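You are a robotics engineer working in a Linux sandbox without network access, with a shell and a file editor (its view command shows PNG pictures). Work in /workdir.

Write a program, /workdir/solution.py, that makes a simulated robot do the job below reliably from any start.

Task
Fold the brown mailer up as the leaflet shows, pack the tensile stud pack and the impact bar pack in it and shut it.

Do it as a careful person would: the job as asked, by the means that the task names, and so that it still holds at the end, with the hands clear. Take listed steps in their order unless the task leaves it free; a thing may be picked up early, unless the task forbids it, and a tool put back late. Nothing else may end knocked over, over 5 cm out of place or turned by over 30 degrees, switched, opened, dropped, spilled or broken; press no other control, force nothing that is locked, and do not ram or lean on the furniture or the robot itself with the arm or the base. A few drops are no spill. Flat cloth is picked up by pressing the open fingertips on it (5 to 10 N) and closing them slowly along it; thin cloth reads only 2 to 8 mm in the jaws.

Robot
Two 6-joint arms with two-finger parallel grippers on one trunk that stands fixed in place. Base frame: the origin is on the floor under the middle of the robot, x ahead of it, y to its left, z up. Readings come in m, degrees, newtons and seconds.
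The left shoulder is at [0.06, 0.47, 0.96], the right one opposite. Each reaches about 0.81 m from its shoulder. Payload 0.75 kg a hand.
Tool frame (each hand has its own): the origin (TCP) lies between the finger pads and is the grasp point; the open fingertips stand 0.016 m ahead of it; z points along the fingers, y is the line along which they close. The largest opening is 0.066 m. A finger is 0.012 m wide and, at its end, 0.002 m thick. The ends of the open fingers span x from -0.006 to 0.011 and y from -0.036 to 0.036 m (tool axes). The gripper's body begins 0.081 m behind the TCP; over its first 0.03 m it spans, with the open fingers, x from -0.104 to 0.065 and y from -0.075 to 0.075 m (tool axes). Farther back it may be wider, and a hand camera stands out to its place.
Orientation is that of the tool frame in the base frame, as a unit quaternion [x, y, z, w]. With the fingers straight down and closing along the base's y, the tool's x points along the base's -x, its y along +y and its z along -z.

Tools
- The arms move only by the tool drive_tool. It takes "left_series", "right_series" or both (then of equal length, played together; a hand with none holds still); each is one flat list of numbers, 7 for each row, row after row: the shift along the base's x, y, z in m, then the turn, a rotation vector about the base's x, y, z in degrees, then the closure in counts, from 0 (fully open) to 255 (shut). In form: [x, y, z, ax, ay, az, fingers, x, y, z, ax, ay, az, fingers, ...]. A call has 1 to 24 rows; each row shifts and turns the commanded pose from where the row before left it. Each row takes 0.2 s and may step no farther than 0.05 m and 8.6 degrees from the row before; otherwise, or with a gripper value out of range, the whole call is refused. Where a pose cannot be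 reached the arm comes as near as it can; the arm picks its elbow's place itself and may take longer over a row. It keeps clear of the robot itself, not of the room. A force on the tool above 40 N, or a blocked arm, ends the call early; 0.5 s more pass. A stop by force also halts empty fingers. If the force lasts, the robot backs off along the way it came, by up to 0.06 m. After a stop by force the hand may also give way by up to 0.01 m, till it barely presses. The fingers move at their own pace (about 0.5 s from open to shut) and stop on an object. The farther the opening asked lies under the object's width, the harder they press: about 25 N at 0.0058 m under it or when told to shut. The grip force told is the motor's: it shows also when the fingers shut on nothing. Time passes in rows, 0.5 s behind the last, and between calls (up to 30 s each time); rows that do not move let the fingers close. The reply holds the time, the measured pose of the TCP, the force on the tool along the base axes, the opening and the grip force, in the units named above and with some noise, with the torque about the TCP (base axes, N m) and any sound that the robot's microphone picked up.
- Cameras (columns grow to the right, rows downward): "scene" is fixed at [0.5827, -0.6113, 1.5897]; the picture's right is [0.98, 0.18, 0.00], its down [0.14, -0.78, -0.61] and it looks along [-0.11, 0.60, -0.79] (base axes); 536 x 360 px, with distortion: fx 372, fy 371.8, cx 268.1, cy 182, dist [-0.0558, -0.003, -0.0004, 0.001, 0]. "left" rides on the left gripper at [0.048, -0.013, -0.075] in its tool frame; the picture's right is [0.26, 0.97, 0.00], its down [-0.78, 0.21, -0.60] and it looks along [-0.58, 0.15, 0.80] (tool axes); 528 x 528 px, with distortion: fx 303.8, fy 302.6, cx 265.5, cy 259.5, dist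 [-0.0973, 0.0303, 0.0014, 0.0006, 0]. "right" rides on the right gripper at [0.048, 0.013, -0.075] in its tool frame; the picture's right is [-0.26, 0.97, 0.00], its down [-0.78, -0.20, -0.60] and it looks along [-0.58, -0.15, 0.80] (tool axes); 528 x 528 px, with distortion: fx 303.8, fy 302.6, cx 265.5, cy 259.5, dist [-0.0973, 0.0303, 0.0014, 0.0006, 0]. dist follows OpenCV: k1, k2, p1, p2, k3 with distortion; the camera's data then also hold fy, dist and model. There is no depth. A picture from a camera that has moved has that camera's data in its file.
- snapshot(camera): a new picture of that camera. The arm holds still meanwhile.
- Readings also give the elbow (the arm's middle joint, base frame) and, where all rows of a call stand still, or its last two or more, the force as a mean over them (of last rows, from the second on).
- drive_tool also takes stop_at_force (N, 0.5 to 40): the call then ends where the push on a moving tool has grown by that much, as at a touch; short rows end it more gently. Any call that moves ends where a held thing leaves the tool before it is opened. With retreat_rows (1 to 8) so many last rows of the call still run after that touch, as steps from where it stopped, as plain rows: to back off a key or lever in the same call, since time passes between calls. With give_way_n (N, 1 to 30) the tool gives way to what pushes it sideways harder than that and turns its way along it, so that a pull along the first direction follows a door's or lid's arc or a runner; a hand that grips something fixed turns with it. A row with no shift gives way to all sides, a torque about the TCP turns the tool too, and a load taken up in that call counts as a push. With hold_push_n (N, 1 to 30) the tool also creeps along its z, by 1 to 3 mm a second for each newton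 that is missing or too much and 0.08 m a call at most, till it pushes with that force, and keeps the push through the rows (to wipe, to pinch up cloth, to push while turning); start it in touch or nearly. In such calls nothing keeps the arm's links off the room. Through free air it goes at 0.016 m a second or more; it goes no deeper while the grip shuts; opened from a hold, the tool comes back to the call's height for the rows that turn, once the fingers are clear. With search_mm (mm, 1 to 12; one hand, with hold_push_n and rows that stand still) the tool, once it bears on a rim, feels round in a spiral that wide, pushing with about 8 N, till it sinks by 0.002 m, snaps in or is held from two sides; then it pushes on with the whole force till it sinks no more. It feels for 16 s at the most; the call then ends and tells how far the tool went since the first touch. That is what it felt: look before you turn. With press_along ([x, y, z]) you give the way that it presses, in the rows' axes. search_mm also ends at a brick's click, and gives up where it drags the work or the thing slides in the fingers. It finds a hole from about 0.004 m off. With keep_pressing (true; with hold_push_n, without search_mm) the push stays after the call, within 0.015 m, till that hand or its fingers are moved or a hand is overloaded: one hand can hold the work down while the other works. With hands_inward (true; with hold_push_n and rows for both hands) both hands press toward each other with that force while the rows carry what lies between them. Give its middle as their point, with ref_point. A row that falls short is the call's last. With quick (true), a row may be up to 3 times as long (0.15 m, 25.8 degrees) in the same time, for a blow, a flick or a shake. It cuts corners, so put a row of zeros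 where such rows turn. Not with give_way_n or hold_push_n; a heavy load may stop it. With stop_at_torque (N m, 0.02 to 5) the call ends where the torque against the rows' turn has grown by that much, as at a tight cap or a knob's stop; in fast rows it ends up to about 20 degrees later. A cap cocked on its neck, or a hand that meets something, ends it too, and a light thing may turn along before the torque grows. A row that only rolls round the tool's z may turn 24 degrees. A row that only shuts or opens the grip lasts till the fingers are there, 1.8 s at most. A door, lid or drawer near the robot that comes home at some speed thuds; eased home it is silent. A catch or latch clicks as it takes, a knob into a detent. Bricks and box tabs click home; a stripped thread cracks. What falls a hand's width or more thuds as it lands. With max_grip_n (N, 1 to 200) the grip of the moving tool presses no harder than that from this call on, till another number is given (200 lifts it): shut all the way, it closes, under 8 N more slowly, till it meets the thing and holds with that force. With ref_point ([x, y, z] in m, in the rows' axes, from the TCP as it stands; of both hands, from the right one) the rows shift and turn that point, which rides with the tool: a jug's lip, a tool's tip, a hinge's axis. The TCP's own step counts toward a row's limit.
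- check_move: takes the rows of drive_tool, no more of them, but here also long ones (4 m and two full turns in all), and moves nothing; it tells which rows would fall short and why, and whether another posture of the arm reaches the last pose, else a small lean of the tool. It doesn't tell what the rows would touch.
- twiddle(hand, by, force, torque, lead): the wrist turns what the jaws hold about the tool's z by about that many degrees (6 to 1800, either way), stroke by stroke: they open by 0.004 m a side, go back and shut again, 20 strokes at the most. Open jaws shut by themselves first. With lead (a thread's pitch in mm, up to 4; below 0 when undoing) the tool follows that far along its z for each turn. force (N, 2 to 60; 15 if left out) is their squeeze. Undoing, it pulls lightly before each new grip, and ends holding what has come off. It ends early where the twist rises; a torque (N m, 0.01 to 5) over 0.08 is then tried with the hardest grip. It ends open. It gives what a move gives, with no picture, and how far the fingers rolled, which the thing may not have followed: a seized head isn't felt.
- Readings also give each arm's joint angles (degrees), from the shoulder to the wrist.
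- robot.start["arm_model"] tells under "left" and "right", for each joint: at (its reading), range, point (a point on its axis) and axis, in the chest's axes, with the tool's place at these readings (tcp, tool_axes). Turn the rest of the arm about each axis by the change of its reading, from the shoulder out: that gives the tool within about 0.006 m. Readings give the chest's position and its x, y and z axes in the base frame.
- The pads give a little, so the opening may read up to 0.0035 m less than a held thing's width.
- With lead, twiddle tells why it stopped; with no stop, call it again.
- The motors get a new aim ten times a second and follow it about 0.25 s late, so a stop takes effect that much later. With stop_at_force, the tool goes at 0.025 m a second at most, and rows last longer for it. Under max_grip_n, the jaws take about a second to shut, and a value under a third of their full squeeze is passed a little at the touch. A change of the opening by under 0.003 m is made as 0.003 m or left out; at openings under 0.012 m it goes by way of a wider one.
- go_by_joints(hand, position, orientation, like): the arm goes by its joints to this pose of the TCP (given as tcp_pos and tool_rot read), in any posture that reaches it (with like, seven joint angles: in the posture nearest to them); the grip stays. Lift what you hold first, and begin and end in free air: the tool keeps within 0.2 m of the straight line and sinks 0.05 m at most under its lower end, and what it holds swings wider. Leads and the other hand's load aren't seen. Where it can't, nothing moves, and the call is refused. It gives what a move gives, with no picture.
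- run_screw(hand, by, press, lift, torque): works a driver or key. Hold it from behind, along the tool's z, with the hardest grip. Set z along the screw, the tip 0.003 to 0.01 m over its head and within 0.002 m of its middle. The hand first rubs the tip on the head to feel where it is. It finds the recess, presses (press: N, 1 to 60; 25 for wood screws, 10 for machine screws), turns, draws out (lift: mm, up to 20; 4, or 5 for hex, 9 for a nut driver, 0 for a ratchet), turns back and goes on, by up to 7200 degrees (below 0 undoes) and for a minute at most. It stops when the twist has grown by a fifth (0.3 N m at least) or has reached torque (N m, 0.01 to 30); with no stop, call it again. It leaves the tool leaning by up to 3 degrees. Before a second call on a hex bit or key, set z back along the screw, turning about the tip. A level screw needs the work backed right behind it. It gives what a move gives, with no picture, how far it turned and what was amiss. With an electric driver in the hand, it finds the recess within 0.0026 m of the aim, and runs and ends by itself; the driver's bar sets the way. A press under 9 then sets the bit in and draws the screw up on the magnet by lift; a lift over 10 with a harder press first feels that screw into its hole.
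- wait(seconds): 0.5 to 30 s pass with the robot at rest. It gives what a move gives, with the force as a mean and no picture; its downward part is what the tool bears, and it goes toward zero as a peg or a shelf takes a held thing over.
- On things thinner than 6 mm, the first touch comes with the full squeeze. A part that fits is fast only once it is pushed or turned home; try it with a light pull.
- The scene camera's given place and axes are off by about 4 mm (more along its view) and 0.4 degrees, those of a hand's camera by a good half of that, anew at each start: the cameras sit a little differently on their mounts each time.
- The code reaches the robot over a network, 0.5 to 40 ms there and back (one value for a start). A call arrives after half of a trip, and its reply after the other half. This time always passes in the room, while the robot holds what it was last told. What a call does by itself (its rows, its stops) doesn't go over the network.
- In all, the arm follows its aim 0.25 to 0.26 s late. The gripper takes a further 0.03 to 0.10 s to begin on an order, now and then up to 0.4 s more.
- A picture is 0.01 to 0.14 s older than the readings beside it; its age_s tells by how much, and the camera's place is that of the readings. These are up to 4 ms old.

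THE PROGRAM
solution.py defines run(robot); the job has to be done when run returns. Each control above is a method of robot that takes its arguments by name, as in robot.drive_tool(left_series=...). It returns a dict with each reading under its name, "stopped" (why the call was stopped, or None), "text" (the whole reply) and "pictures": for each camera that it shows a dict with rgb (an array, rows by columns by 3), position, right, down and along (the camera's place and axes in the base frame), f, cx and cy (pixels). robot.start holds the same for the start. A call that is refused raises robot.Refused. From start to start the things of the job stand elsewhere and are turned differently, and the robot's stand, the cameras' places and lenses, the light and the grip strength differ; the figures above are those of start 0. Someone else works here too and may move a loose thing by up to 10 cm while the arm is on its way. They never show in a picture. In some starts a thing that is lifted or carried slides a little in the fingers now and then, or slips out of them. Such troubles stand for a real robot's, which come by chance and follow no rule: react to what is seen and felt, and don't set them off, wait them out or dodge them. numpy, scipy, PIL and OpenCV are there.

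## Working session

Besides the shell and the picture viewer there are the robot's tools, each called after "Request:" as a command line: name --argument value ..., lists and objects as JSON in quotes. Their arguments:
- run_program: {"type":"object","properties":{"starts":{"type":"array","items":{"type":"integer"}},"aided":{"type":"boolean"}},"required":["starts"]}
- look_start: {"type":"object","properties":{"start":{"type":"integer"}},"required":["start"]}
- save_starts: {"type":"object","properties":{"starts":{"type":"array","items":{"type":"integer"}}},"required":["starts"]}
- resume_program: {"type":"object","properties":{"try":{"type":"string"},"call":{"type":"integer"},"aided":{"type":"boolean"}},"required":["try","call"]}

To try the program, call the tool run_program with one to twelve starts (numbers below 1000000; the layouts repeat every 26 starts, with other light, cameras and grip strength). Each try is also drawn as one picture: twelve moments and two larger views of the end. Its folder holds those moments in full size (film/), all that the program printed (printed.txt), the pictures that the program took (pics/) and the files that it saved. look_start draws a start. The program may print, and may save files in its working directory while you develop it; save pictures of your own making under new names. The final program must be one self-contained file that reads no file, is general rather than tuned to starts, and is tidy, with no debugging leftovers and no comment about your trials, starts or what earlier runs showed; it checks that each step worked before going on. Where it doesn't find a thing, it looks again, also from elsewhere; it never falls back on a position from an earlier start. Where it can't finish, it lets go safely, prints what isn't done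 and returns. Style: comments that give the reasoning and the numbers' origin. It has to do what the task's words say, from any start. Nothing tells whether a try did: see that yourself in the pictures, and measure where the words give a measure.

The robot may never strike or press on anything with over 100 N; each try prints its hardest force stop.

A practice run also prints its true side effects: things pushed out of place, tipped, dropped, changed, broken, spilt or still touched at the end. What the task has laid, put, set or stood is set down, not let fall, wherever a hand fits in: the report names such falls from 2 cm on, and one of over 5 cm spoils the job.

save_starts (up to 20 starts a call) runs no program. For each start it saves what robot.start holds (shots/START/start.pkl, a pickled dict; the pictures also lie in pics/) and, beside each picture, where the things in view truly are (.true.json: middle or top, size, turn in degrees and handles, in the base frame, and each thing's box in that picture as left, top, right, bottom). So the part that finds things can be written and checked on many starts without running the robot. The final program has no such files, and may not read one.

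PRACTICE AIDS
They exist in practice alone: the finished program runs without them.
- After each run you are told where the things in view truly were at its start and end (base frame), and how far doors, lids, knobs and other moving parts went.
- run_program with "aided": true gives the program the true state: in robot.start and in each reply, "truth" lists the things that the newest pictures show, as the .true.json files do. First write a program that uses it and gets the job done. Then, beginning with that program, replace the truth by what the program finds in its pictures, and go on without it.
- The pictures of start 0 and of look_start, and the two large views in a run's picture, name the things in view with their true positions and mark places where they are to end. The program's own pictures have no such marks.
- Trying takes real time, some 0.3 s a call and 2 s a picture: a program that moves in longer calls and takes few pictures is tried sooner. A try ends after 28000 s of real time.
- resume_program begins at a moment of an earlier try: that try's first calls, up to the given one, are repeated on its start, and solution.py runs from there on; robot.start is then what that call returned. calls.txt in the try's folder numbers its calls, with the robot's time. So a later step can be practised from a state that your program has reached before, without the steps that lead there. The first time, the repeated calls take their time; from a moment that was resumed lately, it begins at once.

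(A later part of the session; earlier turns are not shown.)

```bash
cd /workdir; cat dev/ops.py
```

```text
V=lambda *a:np.array(a,float); O=np.zeros(3); I4=np.eye(4)
def face(ang,name,u,v,off=THICK/2):
    """point on a panel's outer face, and the direction that folds it; u,v are the flat blank's coordinates"""
    T=panel_poses(I4,ang)[name]; return ap(T,[u,v,-off]),T[:3,2]
def low_corner(R,y):
    C=np.array([(x,y,16.) for x in(0,9.5)]); z=C@R[2]; return C[z<z.min()+.3].mean(0)
SIDES=[(d,f) for d in range(-45,46,9) for f in(1,-1)]; SIDECOST=np.array([(d/30)**2 for d,f in SIDES])
def jaws(p,out,lean,w,face=.5,low=False,**k):
    """jaws along out; face>0: the outer finger's pad, face<0: the inner finger's back"""
    R=[tilted(out,lean,d,f) for d,f in SIDES]; y=[f*np.sign(face)*(w/2+abs(face)) for d,f in SIDES]
    return At(p,R,w,[low_corner(r,v) if low else (4.5,v,16) for r,v in zip(R,y)],cost=SIDECOST,**k)
def volume(b,h,W): return swept(b.A[h],[(w.T,w.w) for w in W])
def ear_way(b,name,top=152,r=43):
    sx=1 if name[-1]=='R' else -1; sy=1 if name[0]=='b' else -1; f0=b.ang[name]
    def at(t,gap=0,**k):
        ang={name:t}; p,n=face({**b.ang,**ang},name,sx*(94.9+r),sy*(61.5+np.interp(t,(40,100),(20,26))))
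        return At(p-n*gap,n=n,ang=ang,f=n*1.4*(gap==0),cost=(over(ANY[:,:,2]@n,.2,1)/.25)**2*(t<75 and gap==0),**k)
    g=14+.3*max(-f0,0); return [at(f0,g,back=60),at(f0,g,back=25),at(f0,g)]+[at(t,touch=(name,)) for t in np.r_[np.linspace(f0+12,top-6,8),top]]
def pinch_way(b,name,G,states,away,back=(65,35),w=36,between=()):
    """the hand rides on a panel through these hinge states; G holds the grasps (point, direction, cost) in the flat blank"""
    R=np.array([frame((*z,0),EZ*f) for p,z,c in G for f in(1,-1)]); P=np.repeat([(*p,0) for p,z,c in G],2,0); C=np.repeat([c for p,z,c in G],2)
    def at(ang,d=O,**k): T=panel_poses(I4,{**b.ang,**ang})[name]; return At(ap(T,P)+d,T[:3,:3]@R,ang=ang,cost=C/len(states),skip=(name,),touch=between,B=ang.get('B'),**k)
    return [at(states[0],back=d,w=w) for d in(*back,0)]+[at(a,w=0) for a in states]+[at(states[-1],V(*e),back=d,w=14) for d,e in away]
def wing_way(b,k,l0,end=48):
    sx=1 if k=='R' else -1; w0=b.ang['wing'+k]
    G=[((sx*(87+r),120.6+u),(-sx*np.sin(np.radians(g)),-np.cos(np.radians(g))),((g-12)/15)**2+((r-32)/5)**2) for r,u in((28,83),(33,81),(38,79)) for g in range(0,50,5)]
    S=[(l0,w0),((l0-2)/2,w0),(-2,w0),(-2,15),(-2,30),(-1,45),(0,60),(0,75),(2,93),(14,93),(26,92),(38,91),(end,91)]
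    return pinch_way(b,'wing'+k,G,[dict(lid=l,wingL=t,wingR=t) for l,t in S],((0,O),(28,O),(32,(sx*35,0,10)),(32,(sx*45,0,60))))
def lid_way(b,x,u,angles,f=3,gap=12):
    def at(t,g=0,**k):
        ang={'lid':t}; p,n=face({**b.ang,**ang},'lid',x,120.6+u); return At(p-n*g,n=n,ang=ang,f=n*f*(g==0),cost=(1+ANY[:,:,2]@-n)*6,**k)
    return [at(angles[0],gap,back=50),at(angles[0],gap)]+[at(t,touch=('lid','tuck')) for t in angles]
def backstop_way(b,x=-5):
    """shut fingers behind the back wall: their flank overhangs its upper edge"""
    R=ANY[ANY[:,2,2]<-np.cos(np.radians(46))]; C=R@(CORNERS-TIP).T; D=R@np.array([(u,v,-1) for u in(-.42,.27) for v in(-.39,.39)]).T; z=40
    y=np.minimum(C[:,1],C[:,1]+D[:,1]*(59-z-C[:,2])/np.maximum(D[:,2],.2)).min(1); p=np.c_[x+0*y,62.9-y,z+0*y]
    return [At(p+d,R,cost=((y+10)/5)**2,touch=t) for d,t in(((0,14,60),()),((0,12,0),()),((0,-1,0),('back','lid')))]
def tuck_way(b,k,top=92):
    sx=1 if k=='R' else -1; l=b.ang['lid']; t0=b.ang['tuck']
    G=[((sx*67,240.1+r),(-sx*np.cos(np.radians(g)),-np.sin(np.radians(g))),((r-27)/5)**2+(g/20)**2) for r in(23,27,31) for g in range(-15,36,5)]
    return pinch_way(b,'tuck',G,[dict(lid=l,tuck=t) for t in np.linspace(t0,top,7)]+[dict(lid=l,tuck=t) for t in(top-18,top-36)],((0,O),(28,O),(45,(0,0,10)),(45,(0,-10,60))),w=22)
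def corner_way(b,sx,d=28,w=42,x=0):
    """open jaws across the lid's front corner: one finger on the tuck, one over the lid"""
    l0,t0=b.ang['lid'],b.ang['tuck']; S=[(a,f) for a in range(0,41,5) for f in(1,-1)]
    def at(l,t,g,off=0,**k):
        ang=dict(lid=l,tuck=t); A={**b.ang,**ang}; p,n=face(A,'tuck',x,240.1+d,1.4+off); q,m=face(A,'lid',x,240.1,1.4+g); h=(p-q)@m; y=(-h*m+np.sqrt(w*w-h*h)*np.cross(EX,m)*-1*-1*np.sign(np.cross(EX,m)[1]))/w
        z=np.cross(EX,y); z*=np.sign(z@m); R=[frame(z-sx*EX*np.tan(np.radians(a)),y*f) for a,f in S]
        pt=[(4.5 if a==0 else 9.5*(r[:,0]@z>0),-f*w/2,16) for r,(a,f) in zip(R,S)]
        return At(p,R,w,pt,ang=ang,cost=[(a/25)**2 for a,f in S],f=(n*np.interp(t-t0,[0,45],[0,4])+m*np.interp(l-l0,[3,15],[0,3]))*(off==0),skip=('lid','tuck'),**k)
    return [at(l0,t0,10,8,back=50),at(l0,t0,10,8)]+[at(l0+dl,t,g) for dl,t,g in((0,t0+10,8),(2,(t0+100)/2+5,6),(3,100,4),(3,112,2))]+[at(max(l,l0+4),t,0) for l,t in((59,112),(63,112),(67,111),(70,109),(73,107),(74,105))]
def hold_way(b,spots,lean=45,**k):
    tilt=np.degrees(np.arccos(-ANY[:,2,2])); i=tilt<lean+1
    R=np.tile(ANY[i],(len(spots),1,1)); p=np.repeat([(x,y,1.4) for x,y,*_ in spots],i.sum(),0); c=np.concatenate([(tilt[i]/30)**2+sum(s[2:]) for s in spots])
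    return [At(p,R,n=-EZ,cost=c,back=z,**k) for z in(70,30,0)]
class Edge:
    """a free edge of the flat blank: its point e, outward direction, the hinge that it turns about, the lift's angle and forces"""
    def __init__(s,e,out,c,axis,top,fn,ft,names,fade=((25,50),(1,.6))): s.insist=names==('front',) and top<45; s.fade=fade; s.e=V(*e,-1.4); s.out=out; s.c=V(*c,-1.4); s.axis=axis; s.top=top; s.fn=fn; s.ft=ft; s.names=names
    def X(s,t,shift=O): return about(s.c+shift,s.axis*t)
LID=('back','lid','tuck','wingL','wingR')
def back_edge(ft=6.2,top=39): return Edge((-112,224.8),hor(109.6),(0,66),EX,top,1.8,ft,LID,((28,39),(1,.9)))
def front_edge(x,top=51): return Edge((x,-120.4),-EY,(0,-61.5),-EX,top,3.4,10,('front',))
def side_edge(k):
    sx=1 if k=='R' else -1; return Edge((sx*221.7,0),sx*EX,(sx*157.4,0),-sx*EY,51,2.2,9,('outer'+k,'top'+k,'inner'+k))
def pry_way(E):
    J=lambda p,**k:jaws(p,E.out,8,66,1,True,skip=E.names,**k)
    return [J(E.e+E.out*9+EZ*70),J(E.e+E.out*9+EZ*9),J(E.e+E.out*9),J(ap(E.X(E.top),E.e))]
OVER=((139,6),(144,9))
def press_force(t,f,out,down): return unit(arc(O,1-down,t+90,out)-down*EZ)*f
def front_way(b,x,t0):
    c=V(x,-61.5,0); out=-EY; e=arc(c,58.9,t0,out,off=1.4); p=V(x,e[1]-6,max(e[2]-9,2)); J=lambda p,l,w,t,**k:jaws(p,out,l,w,.5,True,ang={'front':t},skip=('front',),**k)
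    S=[J(p+EZ*70,14,62,t0),J(p,14,62,t0)]
    for t,l,w,m,d in((t0+5,15,62,9,0),(35,17,60,9,0),(50,20,56,9,0),(65,20,50,10,.2),(80,20,44,11,.5),(95,20,36,12.5,.6),(110,20,28,14,.6),(122,18,20,15,.6),(133,15,14,15.5,.5)):
        t=max(t,t0+5)
        S.append(J(arc(c-EX*max(t-80,0)/7,58.9,t,out,off=1.4)-arc(O,m,max(90-l,t),out),l,w,t,f=arc(O,np.interp(t,[30,110],[3.6,5.2]),max(t,40)+90,out)-arc(O,5*d,t,out)-EX*2*d))
    S+=[J(arc(c-EX*8,44,t,out,off=1.4),14,14,t,f=press_force(t,f,out,.5)) for t,f in OVER]
    for k in S: k.cost=((np.degrees(np.arcsin(-k.R[:,0,2]))-32)/30)**2
    return S
def back_way(b,ang):
    E=back_edge(); x=-35; c=V(x,61.5,0); e=ap(panel_poses(I4,ang)['wingL'],E.e); b0,l0=ang['back'],ang['lid']
    J=lambda p,l,t,d,o=E.out,**k:jaws(p,o,l,0,-2,True,ang={'back':t,'lid':l0+d},touch=LID,**k); p=e-EZ*min(14,e[2]-1)
    S=[J(p+E.out*8+EZ*70,24,b0,0),J(p+E.out*8,24,b0,0)]
    for t,d in((b0+2,2),(b0+11,8),(28,12),(44,12),(60,12),(76,12)):
        t=min(max(t,b0+d),80)
        X=panel_poses(I4,{'back':t,'lid':l0+d})['wingL']; th=t+l0+d; l=np.interp(th,[30,60,95],[24,26,35]); o=unit(E.out+(EY-E.out)*np.interp(th,[45,90],[0,1]))
        S.append(J(ap(X,E.e-E.out*2)-arc(O,16,max(110-l,th),EY),l,t,d,o,f=X[:3,:3]@(-E.out*np.interp(th,[25,50],[1.5,0])+EZ*1.6)))
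    S+=[J(arc(c-EX*30,100,93,EY,off=1.4),45,88,8,EY,f=-EY*2.5)]+[J(arc(c,49,t,EY,off=1.4),l,t,d-l0,EY,f=arc(O,f,t+90,EY)) for t,l,d,f in((92,45,0,4.5),(105,45,0,5),(120,44,-5,6.5),(132,42,-22,9))]
    S+=[J(arc(c,49,t,EY,off=1.4),42,t,104-t-l0,EY,f=press_force(t,f+3,EY,.5)) for t,f in OVER]
    return S+[jaws(c+p,EY,l,0,-2,True,skip=LID) for p,l in(((0,-25,45),42),((0,5,52),45),((-20,30,110),40),((-60,30,190),30))]
HULL=np.array([c[:3]+c[3:]*u for c in BOXES for u in np.ndindex(5,5,5) for u in[np.array(u)/2-1] if (abs(u)==1).sum()>1],np.float32)
def lid_stop(at):
    """how well the hand stops the lid while the back wall goes over"""
    P=HULL@np.swapaxes(at.R,1,2).astype(np.float32)+(at.T[:,None,:3,3]-arc((0,61.5,0),59.1,144,EY)).astype(np.float32); d=np.hypot(P[...,1],P[...,2]); a=np.degrees(np.arctan2(P[...,2],P[...,1])); x=abs(P[...,0])
    wide=np.where((x<np.where(d<120,145,92))&(d<185),a,150).min(1); a=np.where((x<80)&(d<165),a,150); i=a.argmin(1); k=np.arange(len(i)); a=a[k,i]
    return ((a-104)/5)**2+(over(d[k,i],100,999)/10)**2+(over(a-wide,0,3)/2)**2
class Side:
    """one double side wall as a chain of three hinges"""
    def __init__(s,k): s.k=k; s.sx=1 if k=='R' else -1; s.out=s.sx*EX; s.names=('outer'+k,'top'+k,'inner'+k); s.C=s.out*98.3; s.rolled=dict(zip(s.names,(90.,81.,99.))); s.sprung=dict(zip(s.names,(52.,37.,69.)))
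    def at(s,o,t,i,d,off=1.4): return arc(s.C+arc(O,59.1,o,s.out)+arc(O,6.7,o+t,s.out),d,o+t+i,s.out,off=off)
    def tip(s,o,t,i,lean,m): return s.at(o,t,i,57.6)-arc(O,m,max(110-lean,o+t+i),s.out)
    def J(s,p,l,w,face=-2,**k): return jaws(p,s.out,l,w,face,skip=s.names+('fear'+s.k,'bear'+s.k),**k)
    def lift(s,ang):
        o0,t0,i0=[ang[n] for n in s.names]; out=s.out; p=s.tip(o0,t0,i0,35,15); p[2]=max(p[2],1); S=[s.J(p+out*8+EZ*70,35,0),s.J(p+out*8,35,0),s.J(p,35,0,f=-out*1.5)]
        for o,l,m in((12,38,15),(27,42,16),(45,44,18),(60,42,20),(75,38,22),(90,34,24)):
            S.append(s.J(s.tip(o,t0+8,i0+8,l,m),l,0,f=arc(O,1.4,o+t0+i0+106,out)))
        return S
    def roll(s,ang):
        o0,t0,i0=[ang[n] for n in s.names]; out=s.out; p=s.tip(o0,t0,i0,38,38)+arc(O,15,o0+t0+i0-90,out); S=[s.J(p+arc(O,70,62,out),38,0),s.J(p,38,0)]; i=i0+12
        for o,l,w in((o0+8,38,0),((o0+96)/2,36,0),(88,34,10)): o=min(o,max(o0+8,190-t0-i0)); S.append(s.J(s.tip(o,t0+6,i0+6,l,39),l,w,f=arc(O,2,o+t0+i0+125,out)))
        for t,l,w in((18,32,18),(35,28,26),(55,24,34),(72,20,38)):
            t=min(max(t,t0+6),118-i); S.append(s.J(s.at(92,t,i,18),l,w,f=arc(O,4.5,92+t+i+90+max(60-t,0)/2,out)))
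        return S+[s.J(out*x+EZ*z,l,w,-.1,f=-EZ*f) for x,z,l,w,f in((72,46,14,36,4),(69,35,8,36,3),(67,23,3,36,2),(66,10,0,36,1))]
def brace_way(sx,states):
    """open fingers laid across the sloping corners of both ears of one side, for these angles of the front and back wall, heights above them and forces"""
    out=sx*EX; S=[(l,f) for l in(48,54,60) for f in(1,-1)]; R=np.array([frame(-out*np.sin(np.radians(l))-EZ*np.cos(np.radians(l)),EY*f) for l,f in S])
    pt=[(14.3,0,0) if r[2,0]<0 else (-7.2,0,0) for r in R]; N=('fear'+'LR'[sx>0],'bear'+'LR'[sx>0])
    def at(front,back,up,f):
        a,c=[arc(out*94.9+EY*sy*61.5,48.8,t,sy*EY,off=-44) for sy,t in((-1,front),(1,back))]; d=c-a
        return At((a+c)/2+EZ*up,rot(EX*np.degrees(np.arctan2(d[2],d[1])))@R,min(66,np.linalg.norm(d)-16),pt,cost=[(l-54)**2/36 for l,_ in S],skip=N,f=-EZ*f)
    return [at(*s) for s in states]
def brace(b,o,s,goal=87.3):
    walls=lambda:V(b.ang['front'],b.ang['back']); sx=-1 if o.h=='left' else 1; t=walls()
    W=o.plan(brace_way(sx,[(*t,70,0),(*t,9,0),(*t,0,4),(*t,0,10),(goal,goal,0,10)]),'brace',same=True); o.arrive(W[:2]); o.follow(W[2:4],v=12,hold=2); o.names=('front','back','fearL','bearL'); o.say('on',True)
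    for k in range(4):
        s.look(move=False,loose=dict(front=3.,back=3.)); t=walls(); log('   walls',t.round(1),b.true and (b.true['front'],b.true['back']))
        if abs(t-goal).max()<1.5: break
        n=int(abs(t-goal).max()/3)+1; S=[Way(b,a,W[0].i) for a in brace_way(sx,[(*(t+(goal-t)*u),0,10) for u in np.linspace(0,1,n+1)])]; X=inv(S[0].T)@o.a.goal; dw=o.a.width-S[0].w
        o.go(*[(w.T@X,w.f,np.clip(w.w+dw,0,66)) for w in S[1:]],v=12,hold=3,free=False); b.ang.update(front=goal,back=goal); o.say('braced',True)
class Hand:
    def __init__(s,b,h): s.b=b; s.h=h; s.a=b.A[h]; s.names=()
    def T(s,p,R=None): R=s.R if R is None else R; return s.b.B0@pose(R,np.asarray(p,float)-R@s.a.pt)
    @property
    def p(s): return s.b.tip(s.h)
    @property
    def R(s): return (inv(s.b.B0)@s.a.goal)[:3,:3]
    @property
    def aim(s): return ap(inv(s.b.B0)@s.a.goal,s.a.pt)
    @property
    def F(s): return s.b.B0[:3,:3].T@s.a.force
    @property
    def other(s): return Hand(s.b,OTHER[s.h])
    def go(s,*W,**k): return s.b.go(**{s.h:list(W)},**k)
    def to(s,p,f=None,w=None,v=40,free=False,**k): return s.go((s.T(p),f,w),v=v,free=free,**k)
    def say(s,t,snap=False):
        if snap: s.b.snap('scene')
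        s.b.say(t+f' w={s.a.w:.0f}',*s.names,hands=[s.h])
    def plan(s,S,tag='',**k): return plan(s.b,s.h,S,tag,**k)
    def follow(s,W,v=50,w=30,free=False,loaded=True,**k):
        s.a.pt=W[-1].pt; return s.go(*[(x.T,x.f*loaded,x.w) for x in W],v=v,w=w,free=free,**k)
    def arrive(s,W):
        s.a.pt=W[0].pt; travel(s.b,s.h,W[0].T,W[0].w)
        if len(W)>1: s.follow(W[1:],80,free=True); s.b.settle(s.h)
    def trace(s,W,fmax=10,gain=.8,v=40,w=25,tag='',snap=(),x=O):
        """the load that the model lacks is learnt from the joints' deflection"""
        for i,k in enumerate(W):
            t=k.f+x; t=t*min(1,fmax/(np.linalg.norm(t)+1e-9)); s.a.pt=k.pt
            s.go((k.T,t,k.w),v=v,w=w,free=False); x=t-k.f+gain*(s.F-t)
            if tag: s.say(f'{tag}{i}',i in snap)
        return x
    def leave(s,d=None):
        if s.b.holder and s.b.holder[0]==s.h: s.b.holder=None
        d=-70*s.R[:,2] if d is None else V(*d); goal=s.T(s.aim+d)
        if s.go((s.T(s.aim),O,None),s.T(s.aim+unit(d)*15),goal,v=80)['stopped']: s.go((goal,O,None),v=80)
    def home(s): home(s.b,s.h)
    def look(s,**k): look(s.b,[s.h],**k)
    def hold(s,spots,avoid,f=16,extra=(),cost=None,**k):
        S=hold_way(s.b,spots,**k); o=s.other.a
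        if cost: S[-1].cost=S[-1].cost+cost(S[-1])
        s.press(s.plan(S,'hold',avoid=np.vstack([avoid,swept(o,[(o.goal,o.width)])]),extra=extra,same=True),f)
    def press(s,W,f):
        f*=s.b.ease**.5; s.arrive(W[:2]); glance(s.b,OTHER[s.h]); p=W[-1].p; s.to(p+EZ*6,free=True,v=60); s.b.settle(s.h); s.to(p,v=25); s.to(p,f=-EZ*f,hold=1); s.b.holder=(s.h,f); s.say('hold')
    def dwell(s,t=20): s.b.take(s.b.r.wait(seconds=t))
    def pry(s,W,E):
        """friction lift: open jaws, the outer finger's pad on the edge"""
        E=copy.copy(E); E.ft*=s.b.ease; s.arrive(W[:2]); out=E.out; s.to(E.e+out*9-EZ,f=-EZ*4,v=15,hold=1); s.say('landed')
        if s.p[2]<-4.6: s.to(E.e+out*9+EZ,f=O,v=20); s.to(E.e+out*1.5+EZ,v=20,hold=1); s.to(E.e+out*1.5-EZ,f=-EZ*3,v=15,hold=1); s.say('again')
        s.to(E.e*[1,1,0]+EZ*s.p[2]-out*1.5,f=-out*E.ft-EZ*3,v=15,hold=1)
        for _ in range(3):
            if -s.F@out>E.ft*.6: break
            s.to(s.p-out*2,v=15,hold=1)
        s.say('push'); p=s.p; s.go(*[(s.T(p+EZ*z),-out*E.ft+EZ*f,None) for z,f in((0,-2),(0,-1),(0,0),(.4,.4),(.8,.8))],hold=1,free=False); s.say('eased'); p=s.p*[1,1,0]+p*EZ; X=lambda t:E.X(t,p-E.e)
        s.go(*[(s.T(ap(X(t),p)),X(t)[:3,:3]@(-out*E.ft*np.interp(t,*E.fade)+EZ*E.fn*min(1,t/14)),None) for t in np.linspace(E.top/13,E.top,6)],v=45,free=False); s.say('pry')
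        short=np.degrees(np.linalg.norm(s.aim-s.p)/np.linalg.norm((E.e-E.c)@np.cross(np.eye(3),E.axis)))
        if E.insist and short>4: t=E.top+short; s.go((s.T(ap(X(t),p)),X(t)[:3,:3]@(-out*E.ft*np.interp(t,*E.fade)+EZ*E.fn*1.2),None),v=45,free=False); s.say('more')
        s.go(*[(s.T(ap(X(t),p+out*d)),O,None) for d,t in((3,E.top-5),(12,E.top*.6))],v=25,free=False); s.leave((0,0,60))
    def overfold(s,W,name,c,out,r,goal,f):
        """pushes a wall over in steps, each aimed from where the fingertip has got to, and lets the crease set"""
        def angle(): d=s.p-c; return np.degrees(np.arctan2(d[2],d@out))-.7
        t=angle(); force=lambda t,f:press_force(t,f,out,np.interp(t,(108,135),(0,.45)))
        for k in range(20):
            s.say(f'over {t:.1f} f {f:.0f}')
            if t>goal-2.5: break
            u=min(t+(10 if t<125 else 6),goal); k=min(W,key=lambda k:abs(k.ang[name]-u)); s.a.pt=k.pt; s.go((s.T(arc(c,r,u+.7,out),k.R),force(u,f),k.w),v=25,hold=1,free=False); t0,t=t,angle()
            if f>=21 and t<t0+1: break
            f=min(21,f+np.clip((u-t)*.5,.5,4))
        s.to(s.p,f=force(t,f*.85)); s.dwell(25); s.say(f'held {angle():.1f}')
def pinch(b,h,force=14): b.grip(h,255,6,max_grip_n=force); b.A[h].pinching=True
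def release(b,h,w=14): b.grip(h,cnt(w),3,max_grip_n=200); b.A[h].pinching=False
def until(done,op,tries):
    for _ in range(tries):
        if done(): return
        op()
    need(done())
def raise_back(b):
    s=Hand(b,'left'); s.names=('back','lid','bearL'); E=back_edge(); lifted=lambda:b.ang['back']*1.6+b.ang['lid']>4
    P=s.plan(pry_way(E),'pry',avoid=(),same=True); W=s.plan(back_way(b,dict(back=7,lid=1)),'back',avoid=())
    s.other.hold([(-20+dx,y,abs(dx)/30+(y+40)/25) for dx in(0,30,60) for y in(-48,-32,-16)],volume(b,s.h,P+W[:-4]),20,cost=lid_stop,lean=54)
    forces=iter((4,4.7,5.4,6.2))
    def pry(): s.pry(P,back_edge(6.2,20)); s.say('first',True); s.pry(P,back_edge(next(forces))); b.ang.update(back=5,lid=-1); s.look(back=(0,12,1),lid=(-4,12,1))
    until(lifted,pry,4); W=s.plan(back_way(b,b.ang),'back')
    s.arrive(W[:2]); s.follow(W[2:5],v=50); s.say('lift'); s.follow(W[5:8],v=80); s.say('up'); s.follow(W[8:10],v=70); s.follow(W[10:11],v=30); s.overfold(W[10:-4],'back',V(W[-5].p[0],61.5,0),EY,49,146,5)
    b.ang.update(back=83,lid=-12); s.follow(W[-4:-2],v=60); s.follow(W[-2:],v=100,free=True); s.other.leave(); look(b,back=(40,100),lid=(-40,20),bearL=(-20,4),bearR=(-20,4))
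def front_plans(b,ways,offsets,ys,same,extra=()):
    """the best of these ways for the right hand, together with a holder as nearly in line with it as there is room"""
    options=[]
    for x,S in ways:
        W=plan(b,'right',S,avoid=(),same=same,strict=False); c=b.last
        if options and c>min(o[0] for o in options): continue
        H=plan(b,'left',hold_way(b,[(x-dx,y,(dx/35)**2) for dx in offsets for y in ys if abs(x-dx)<90]),avoid=volume(b,'right',W),same=True,strict=False,extra=extra); options.append((c+b.last,x,W,H))
    return min(options,key=lambda o:o[0])
def front_pry(b):
    y={x:ap(inv(b.mat)@b.B0,(x,-120,0))[1] for x in(75,40,-40,-75)}
    ways=[(x,pry_way(front_edge(x))) for x in y]
    for x,S in ways: S[0].cost=S[0].cost*(1 if y[x]<-216 else 8)+25*(y[x]>=-216)
    return front_plans(b,ways,(0,20,40),(-20,10,40),True)
def front_sweep(b,t0): return front_plans(b,[(x,front_way(b,x,t0)) for x in(78,55,32)],(25,42,60,80),(12,28),False,[card(b.B0,{**b.ang,'front':t},('front','fearL')) for t in(60,78,96,114,132,150)])
def loosen_front(b):
    s=Hand(b,'right'); s.names=('front','fearR'); o=s.other; top=51 if plate_gap(pose_row(b.B0),'front')[0]>5 else 36
    c,x,P,H=front_pry(b); log('front pry',round(c),x,H[-1].p.round(),'mat y',ap(inv(b.mat)@b.B0,[x,-120,0])[1].round(),top); need(c<100); o.press(H,20)
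    def pry(): s.pry(P,front_edge(x,top)); b.ang['front']=top*.4; s.look(front=(0,30,1))
    until(lambda:b.ang['front']>7,pry,3); o.leave(); look(b)
def raise_front(b):
    s=Hand(b,'right'); s.names=('front','fearR'); o=s.other
    c,x,W,H=front_sweep(b,b.ang['front']); log('front sweep',round(c),x,H[-1].p.round()); need(c<150); o.press(H,22)
    s.arrive(W[:2]); s.follow(W[2:7]); s.say('up'); s.follow(W[7:-2],v=35); s.follow(W[-2:-1],v=25); s.overfold(W[-4:],'front',V(x-8,-61.5,0),-EY,44,145,8)
    b.ang['front']=85; s.follow(W[-3:-9:-1],loaded=False); s.leave((0,-10,70)); o.leave(); look(b,front=(10,104),fearL=(-24,4),fearR=(-24,4))
def fold_ears(b,k):
    s=Hand(b,'right' if k=='R' else 'left'); sx=1 if k=='R' else -1; N=[n for n in('bear'+k,'fear'+k) if b.ang[n]<75]; W=[]; a0=dict(b.ang)
    for n in N: W+=s.plan(ear_way(b,n),n,avoid=()); b.ang[n]=90
    b.ang=a0; s.other.hold([(-sx*x,0,(x-30)/30) for x in(30,50,70)],volume(b,s.h,W),12)
    for n in N:
        wall=PANELS[n]['parent']; s.names=(n,wall); W=s.plan(ear_way(b,n),n); s.arrive(W[:3]); s.follow(W[3:-3],v=60); s.trace(W[-3:],fmax=4,tag=n); s.dwell()
        b.ang[n]=88; s.follow(W[-2:-7:-1],v=70,loaded=False); s.leave(); ranges={wall:(60,94),n:(-20,110,3)}
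        if n==N[-1]: s.other.leave(); look(b,**ranges)
        else: s.look(**ranges)
def roll_side(b,k):
    s=Hand(b,'right' if k=='R' else 'left'); D=Side(k); o=s.other; out=D.out; s.names=D.names+('front','back'); E=side_edge(k); outer,top,inner=D.names; first=not b.latched
    if not first or b.ang[outer]<28:
        P=s.plan(pry_way(E),'pry',same=True,avoid=()); W=s.plan(D.lift(dict(zip(D.names,(0,2,16)))),'lift',avoid=())
        if not first: W+=s.plan(D.roll(dict(zip(D.names,(42,3,18)))),'roll',avoid=())
        o.hold([(-D.sx*x,0,x/30) for x in(0,25,50,65)],volume(b,s.h,P+W),18)
    def pry(): s.pry(P,E); b.ang.update({top:2,inner:14}); s.look(**{inner:(-2,34)})
    def lift():
        W=s.plan(D.lift(b.ang),'lift'); s.arrive(W[:2]); s.follow(W[2:],v=50); s.say('lift'); b.ang[outer]=42; s.follow(W[-2:-6:-1],loaded=False,v=60); s.leave((30*D.sx,0,60)); s.look(focus=('front','back')*first,**{outer:(0,60),inner:(0,40)})
    until(lambda:D.at(*[b.ang[n] for n in D.names],57.6)[2]>8,pry,5); until(lambda:b.ang[outer]>=28,lift,2)
    if first:
        if b.holder: o.leave()
        brace(b,o,s)
    W=s.plan(D.roll(b.ang),'roll'); s.arrive(W[:2]); s.follow(W[2:-5],v=35,w=15); s.say('top'); s.follow(W[-5:],v=25,w=15); s.say('down')
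    b.ang.update(D.rolled); s.a.pt=TIP; s.to(out*85+EZ*11,f=O,w=32,v=20); squeeze_side(b,s,D)
def squeeze_side(b,s,D):
    o=s.other; b.holder=None; o.to(o.p+EZ*3,f=O,v=20); b.grip(s.h,cnt(4.5),3); s.say('shut'); low=s.aim*[1,1,0]+EZ*5
    s.to(s.aim-EZ*3,f=-EZ*7,v=20); b.grip(s.h,cnt(15),2); s.say('loose'); s.to(low,f=-EZ*2,v=20); b.grip(s.h,cnt(7),3); s.say('again'); b.grip(s.h,cnt(15),2); s.to(low+EZ*4,f=O,w=44); s.say('open')
    s.leave((0,0,75)); o.leave((0,0,40)); look(b,slack=18,either=(D.rolled,D.sprung),back=(70,94),front=(70,94))
def latch_side(b,k):
    s=Hand(b,'right' if k=='R' else 'left'); D=Side(k); s.names=D.names+('front','back'); heard=lambda:b.clicks>=2*len(b.latched)+2
    if b.ang[D.names[0]]<80: roll_side(b,k)
    else:
        W=s.plan([D.J(D.out*95+EZ*z,0,38,0.) for z in(95,60,13)],'squeeze',same=True,avoid=()); s.other.hold([(-D.sx*x,0,x/30) for x in(0,25,50,65)],volume(b,s.h,W),6); s.arrive(W); squeeze_side(b,s,D)
    need(b.ang[D.names[0]]>80)
    for y,f in((0,12),(-30,15),(30,15)):
        if heard(): break
        R=ANY[ANY[:,2,2]<-.85]; p=D.out*94+EY*y+EZ*60.5; W=s.plan([At(p,R,n=-EZ,back=z,cost=(1+R[:,2,2])*60+R[:,1,0]**2*2,touch=NAMES[1:]*(z==0)) for z in(45,8,0)],'strip',same=True)
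        s.arrive(W[:2]); s.follow(W[2:],v=15); s.to(W[2].p,f=-EZ*f,hold=3); s.say('press'); s.leave((0,0,30))
    b.presses+=1
    if heard() or b.presses>2: b.latched.add(k); b.clicks=2*len(b.latched); b.presses=0; b.ang.update({'fear'+k:90.,'bear'+k:90.})
    look(b,either=(D.rolled,)+(D.sprung,)*(k not in b.latched),back=(70,94),front=(70,94),lid=(-40,10))
def shift(b,target,n=13):
    B=b.B0; H={h:Hand(b,h) for h in HANDS}; k=int(max(np.linalg.norm(ap(target,(x,0,0))-ap(B,(x,0,0))) for x in(-128,128))/25)+1
    Bs=[interp(B,target,u) for u in np.linspace(0,1,k+1)]; W={}; avoid=()
    for h,sx in(('left',-1),('right',1)):
        spots=[(sx*x,y,abs(x-128)/30+abs(y)/40) for x in(30,70,128,185) for y in(-30,0,30)]; at=lambda X,i:hold_way(b,spots,B=X)[i]
        W[h]=plan(b,h,[at(B,0),at(B,2),at(Bs[k//2],2),at(target,2),at(target,0)],'shift',avoid=avoid,same=True); avoid=swept(b.A[h],[(w.T,0) for w in W[h][:2]])
    G={}; P={}
    for h,s in H.items():
        s.arrive(W[h][:1]); h=='left' and glance(b,'right'); P[h]=p=W[h][1].p; s.to(p+EZ*6,free=True,v=70); b.settle(h); s.to(p,v=25); s.to(p,f=(0,0,-n),hold=1); G[h]=inv(B)@s.T((*p[:2],s.p[2]))
    x={h:np.zeros(3) for h in H}
    for X0,X in zip(Bs,Bs[1:]):
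        W={}
        for h,s in H.items():
            d=B[:3,:3].T@(ap(X,P[h])-ap(X0,P[h])); f=.35*n*d/max(np.linalg.norm(d),4)+x[h]-EZ*n
            W[h]=[(interp(X0,X,.15)@G[h],f,None),(X@G[h],f,None)]
        b.go(**W,v=40,free=False)
        for h,s in H.items(): x[h]=np.clip(x[h]+.5*(s.F-B[:3,:3].T@s.a.f)*[1,1,0],-2,2)
    b.say('shift')
    for h,s in H.items(): s.a.qd=s.a.q.copy()
    b.go(**{h:[(s.a.goal,(0,0,-n),None),(s.a.goal,(0,0,0),None),s.a.goal@pose(p=[0,0,-15]),s.a.goal@pose(p=[0,0,-70])] for h,s in H.items()},v=80)
    b.B0=target; look(b,slack=30); D=inv(target)@b.B0; log('shifted',D[:2,3],rv(D[:3,:3])[2])
def move_way(b,target):
    """the mailer is taken by its front wall once that stands, else by its lid"""
    states=[dict(B=pose(p=EZ*z)@interp(b.B0,target,u)) for u,z in((0,0),(0,2.5),(.33,2.5),(.67,2.5),(1,2.5),(1,0))]; away=((0,O),(35,O),(70,O))
    if b.ang['front']>65: return pinch_way(b,'front',[((x,-99),(np.sin(np.radians(g)),np.cos(np.radians(g))),(g/30)**2+abs(x)/60) for x in(-55,-28,28,55) for g in range(-50,51,10)],states,away)
    return pinch_way(b,'lid',[((sx*60,226),(-sx*np.sin(np.radians(g)),-np.cos(np.radians(g))),(g/40)**2) for sx in(-1,1) for g in range(-20,81,10)],states,away,(100,60),between=('tuck','wingL','wingR'))
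def plan_move(b,target):
    options=[]
    for u in(1,.66,.4):
        for h in HANDS: X=interp(b.B0,target,u); W=plan(b,h,move_way(b,X),same=True,strict=False,avoid=()); options.append((b.last+40*(1-u),h,W,X,b.low))
        if min(o[0] for o in options)<25: break
    return min(options,key=lambda o:o[0])
def move_box(b,target):
    c,h,W,X,low=plan_move(b,target); log('move',h,round(c),low,X[:2,3].round(),round(yaw_of(X))); need(c<150); s=Hand(b,h); travel(b,OTHER[h],PARK[OTHER[h]])
    s.arrive(W[:2]); glance(b,h); s.follow(W[2:3],80,free=True); b.settle(h); pinch(b,h); s.say('pinched'); s.follow(W[3:9],v=70,w=20,free=True,hold=1); b.B0=X; s.say('moved')
    release(b,h); s.follow(W[10:],v=80,free=True); look(b,slack=20); D=inv(X)@b.B0; log('moved',D[:2,3],rv(D[:3,:3])[2])
def surroundings(b,mat,board):
    b.mat=mat; b.board=board
    b.things={'leaflet':(mat@pose(rot([-25,0,0]),[0,216,0])@pose(p=[0,50,148]),V(300,50,150)),'board':(board,V(75,100,13))}
def need(c):
    if not c: raise Stop()
def where():
    import traceback; return [l.strip().split(', ',1)[-1] for l in traceback.format_exc().split('\n') if ', line' in l or 'Error' in l][1:]
def run(robot):
    try: main(robot)
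    except Exception: log('STOPPED',*where())
```

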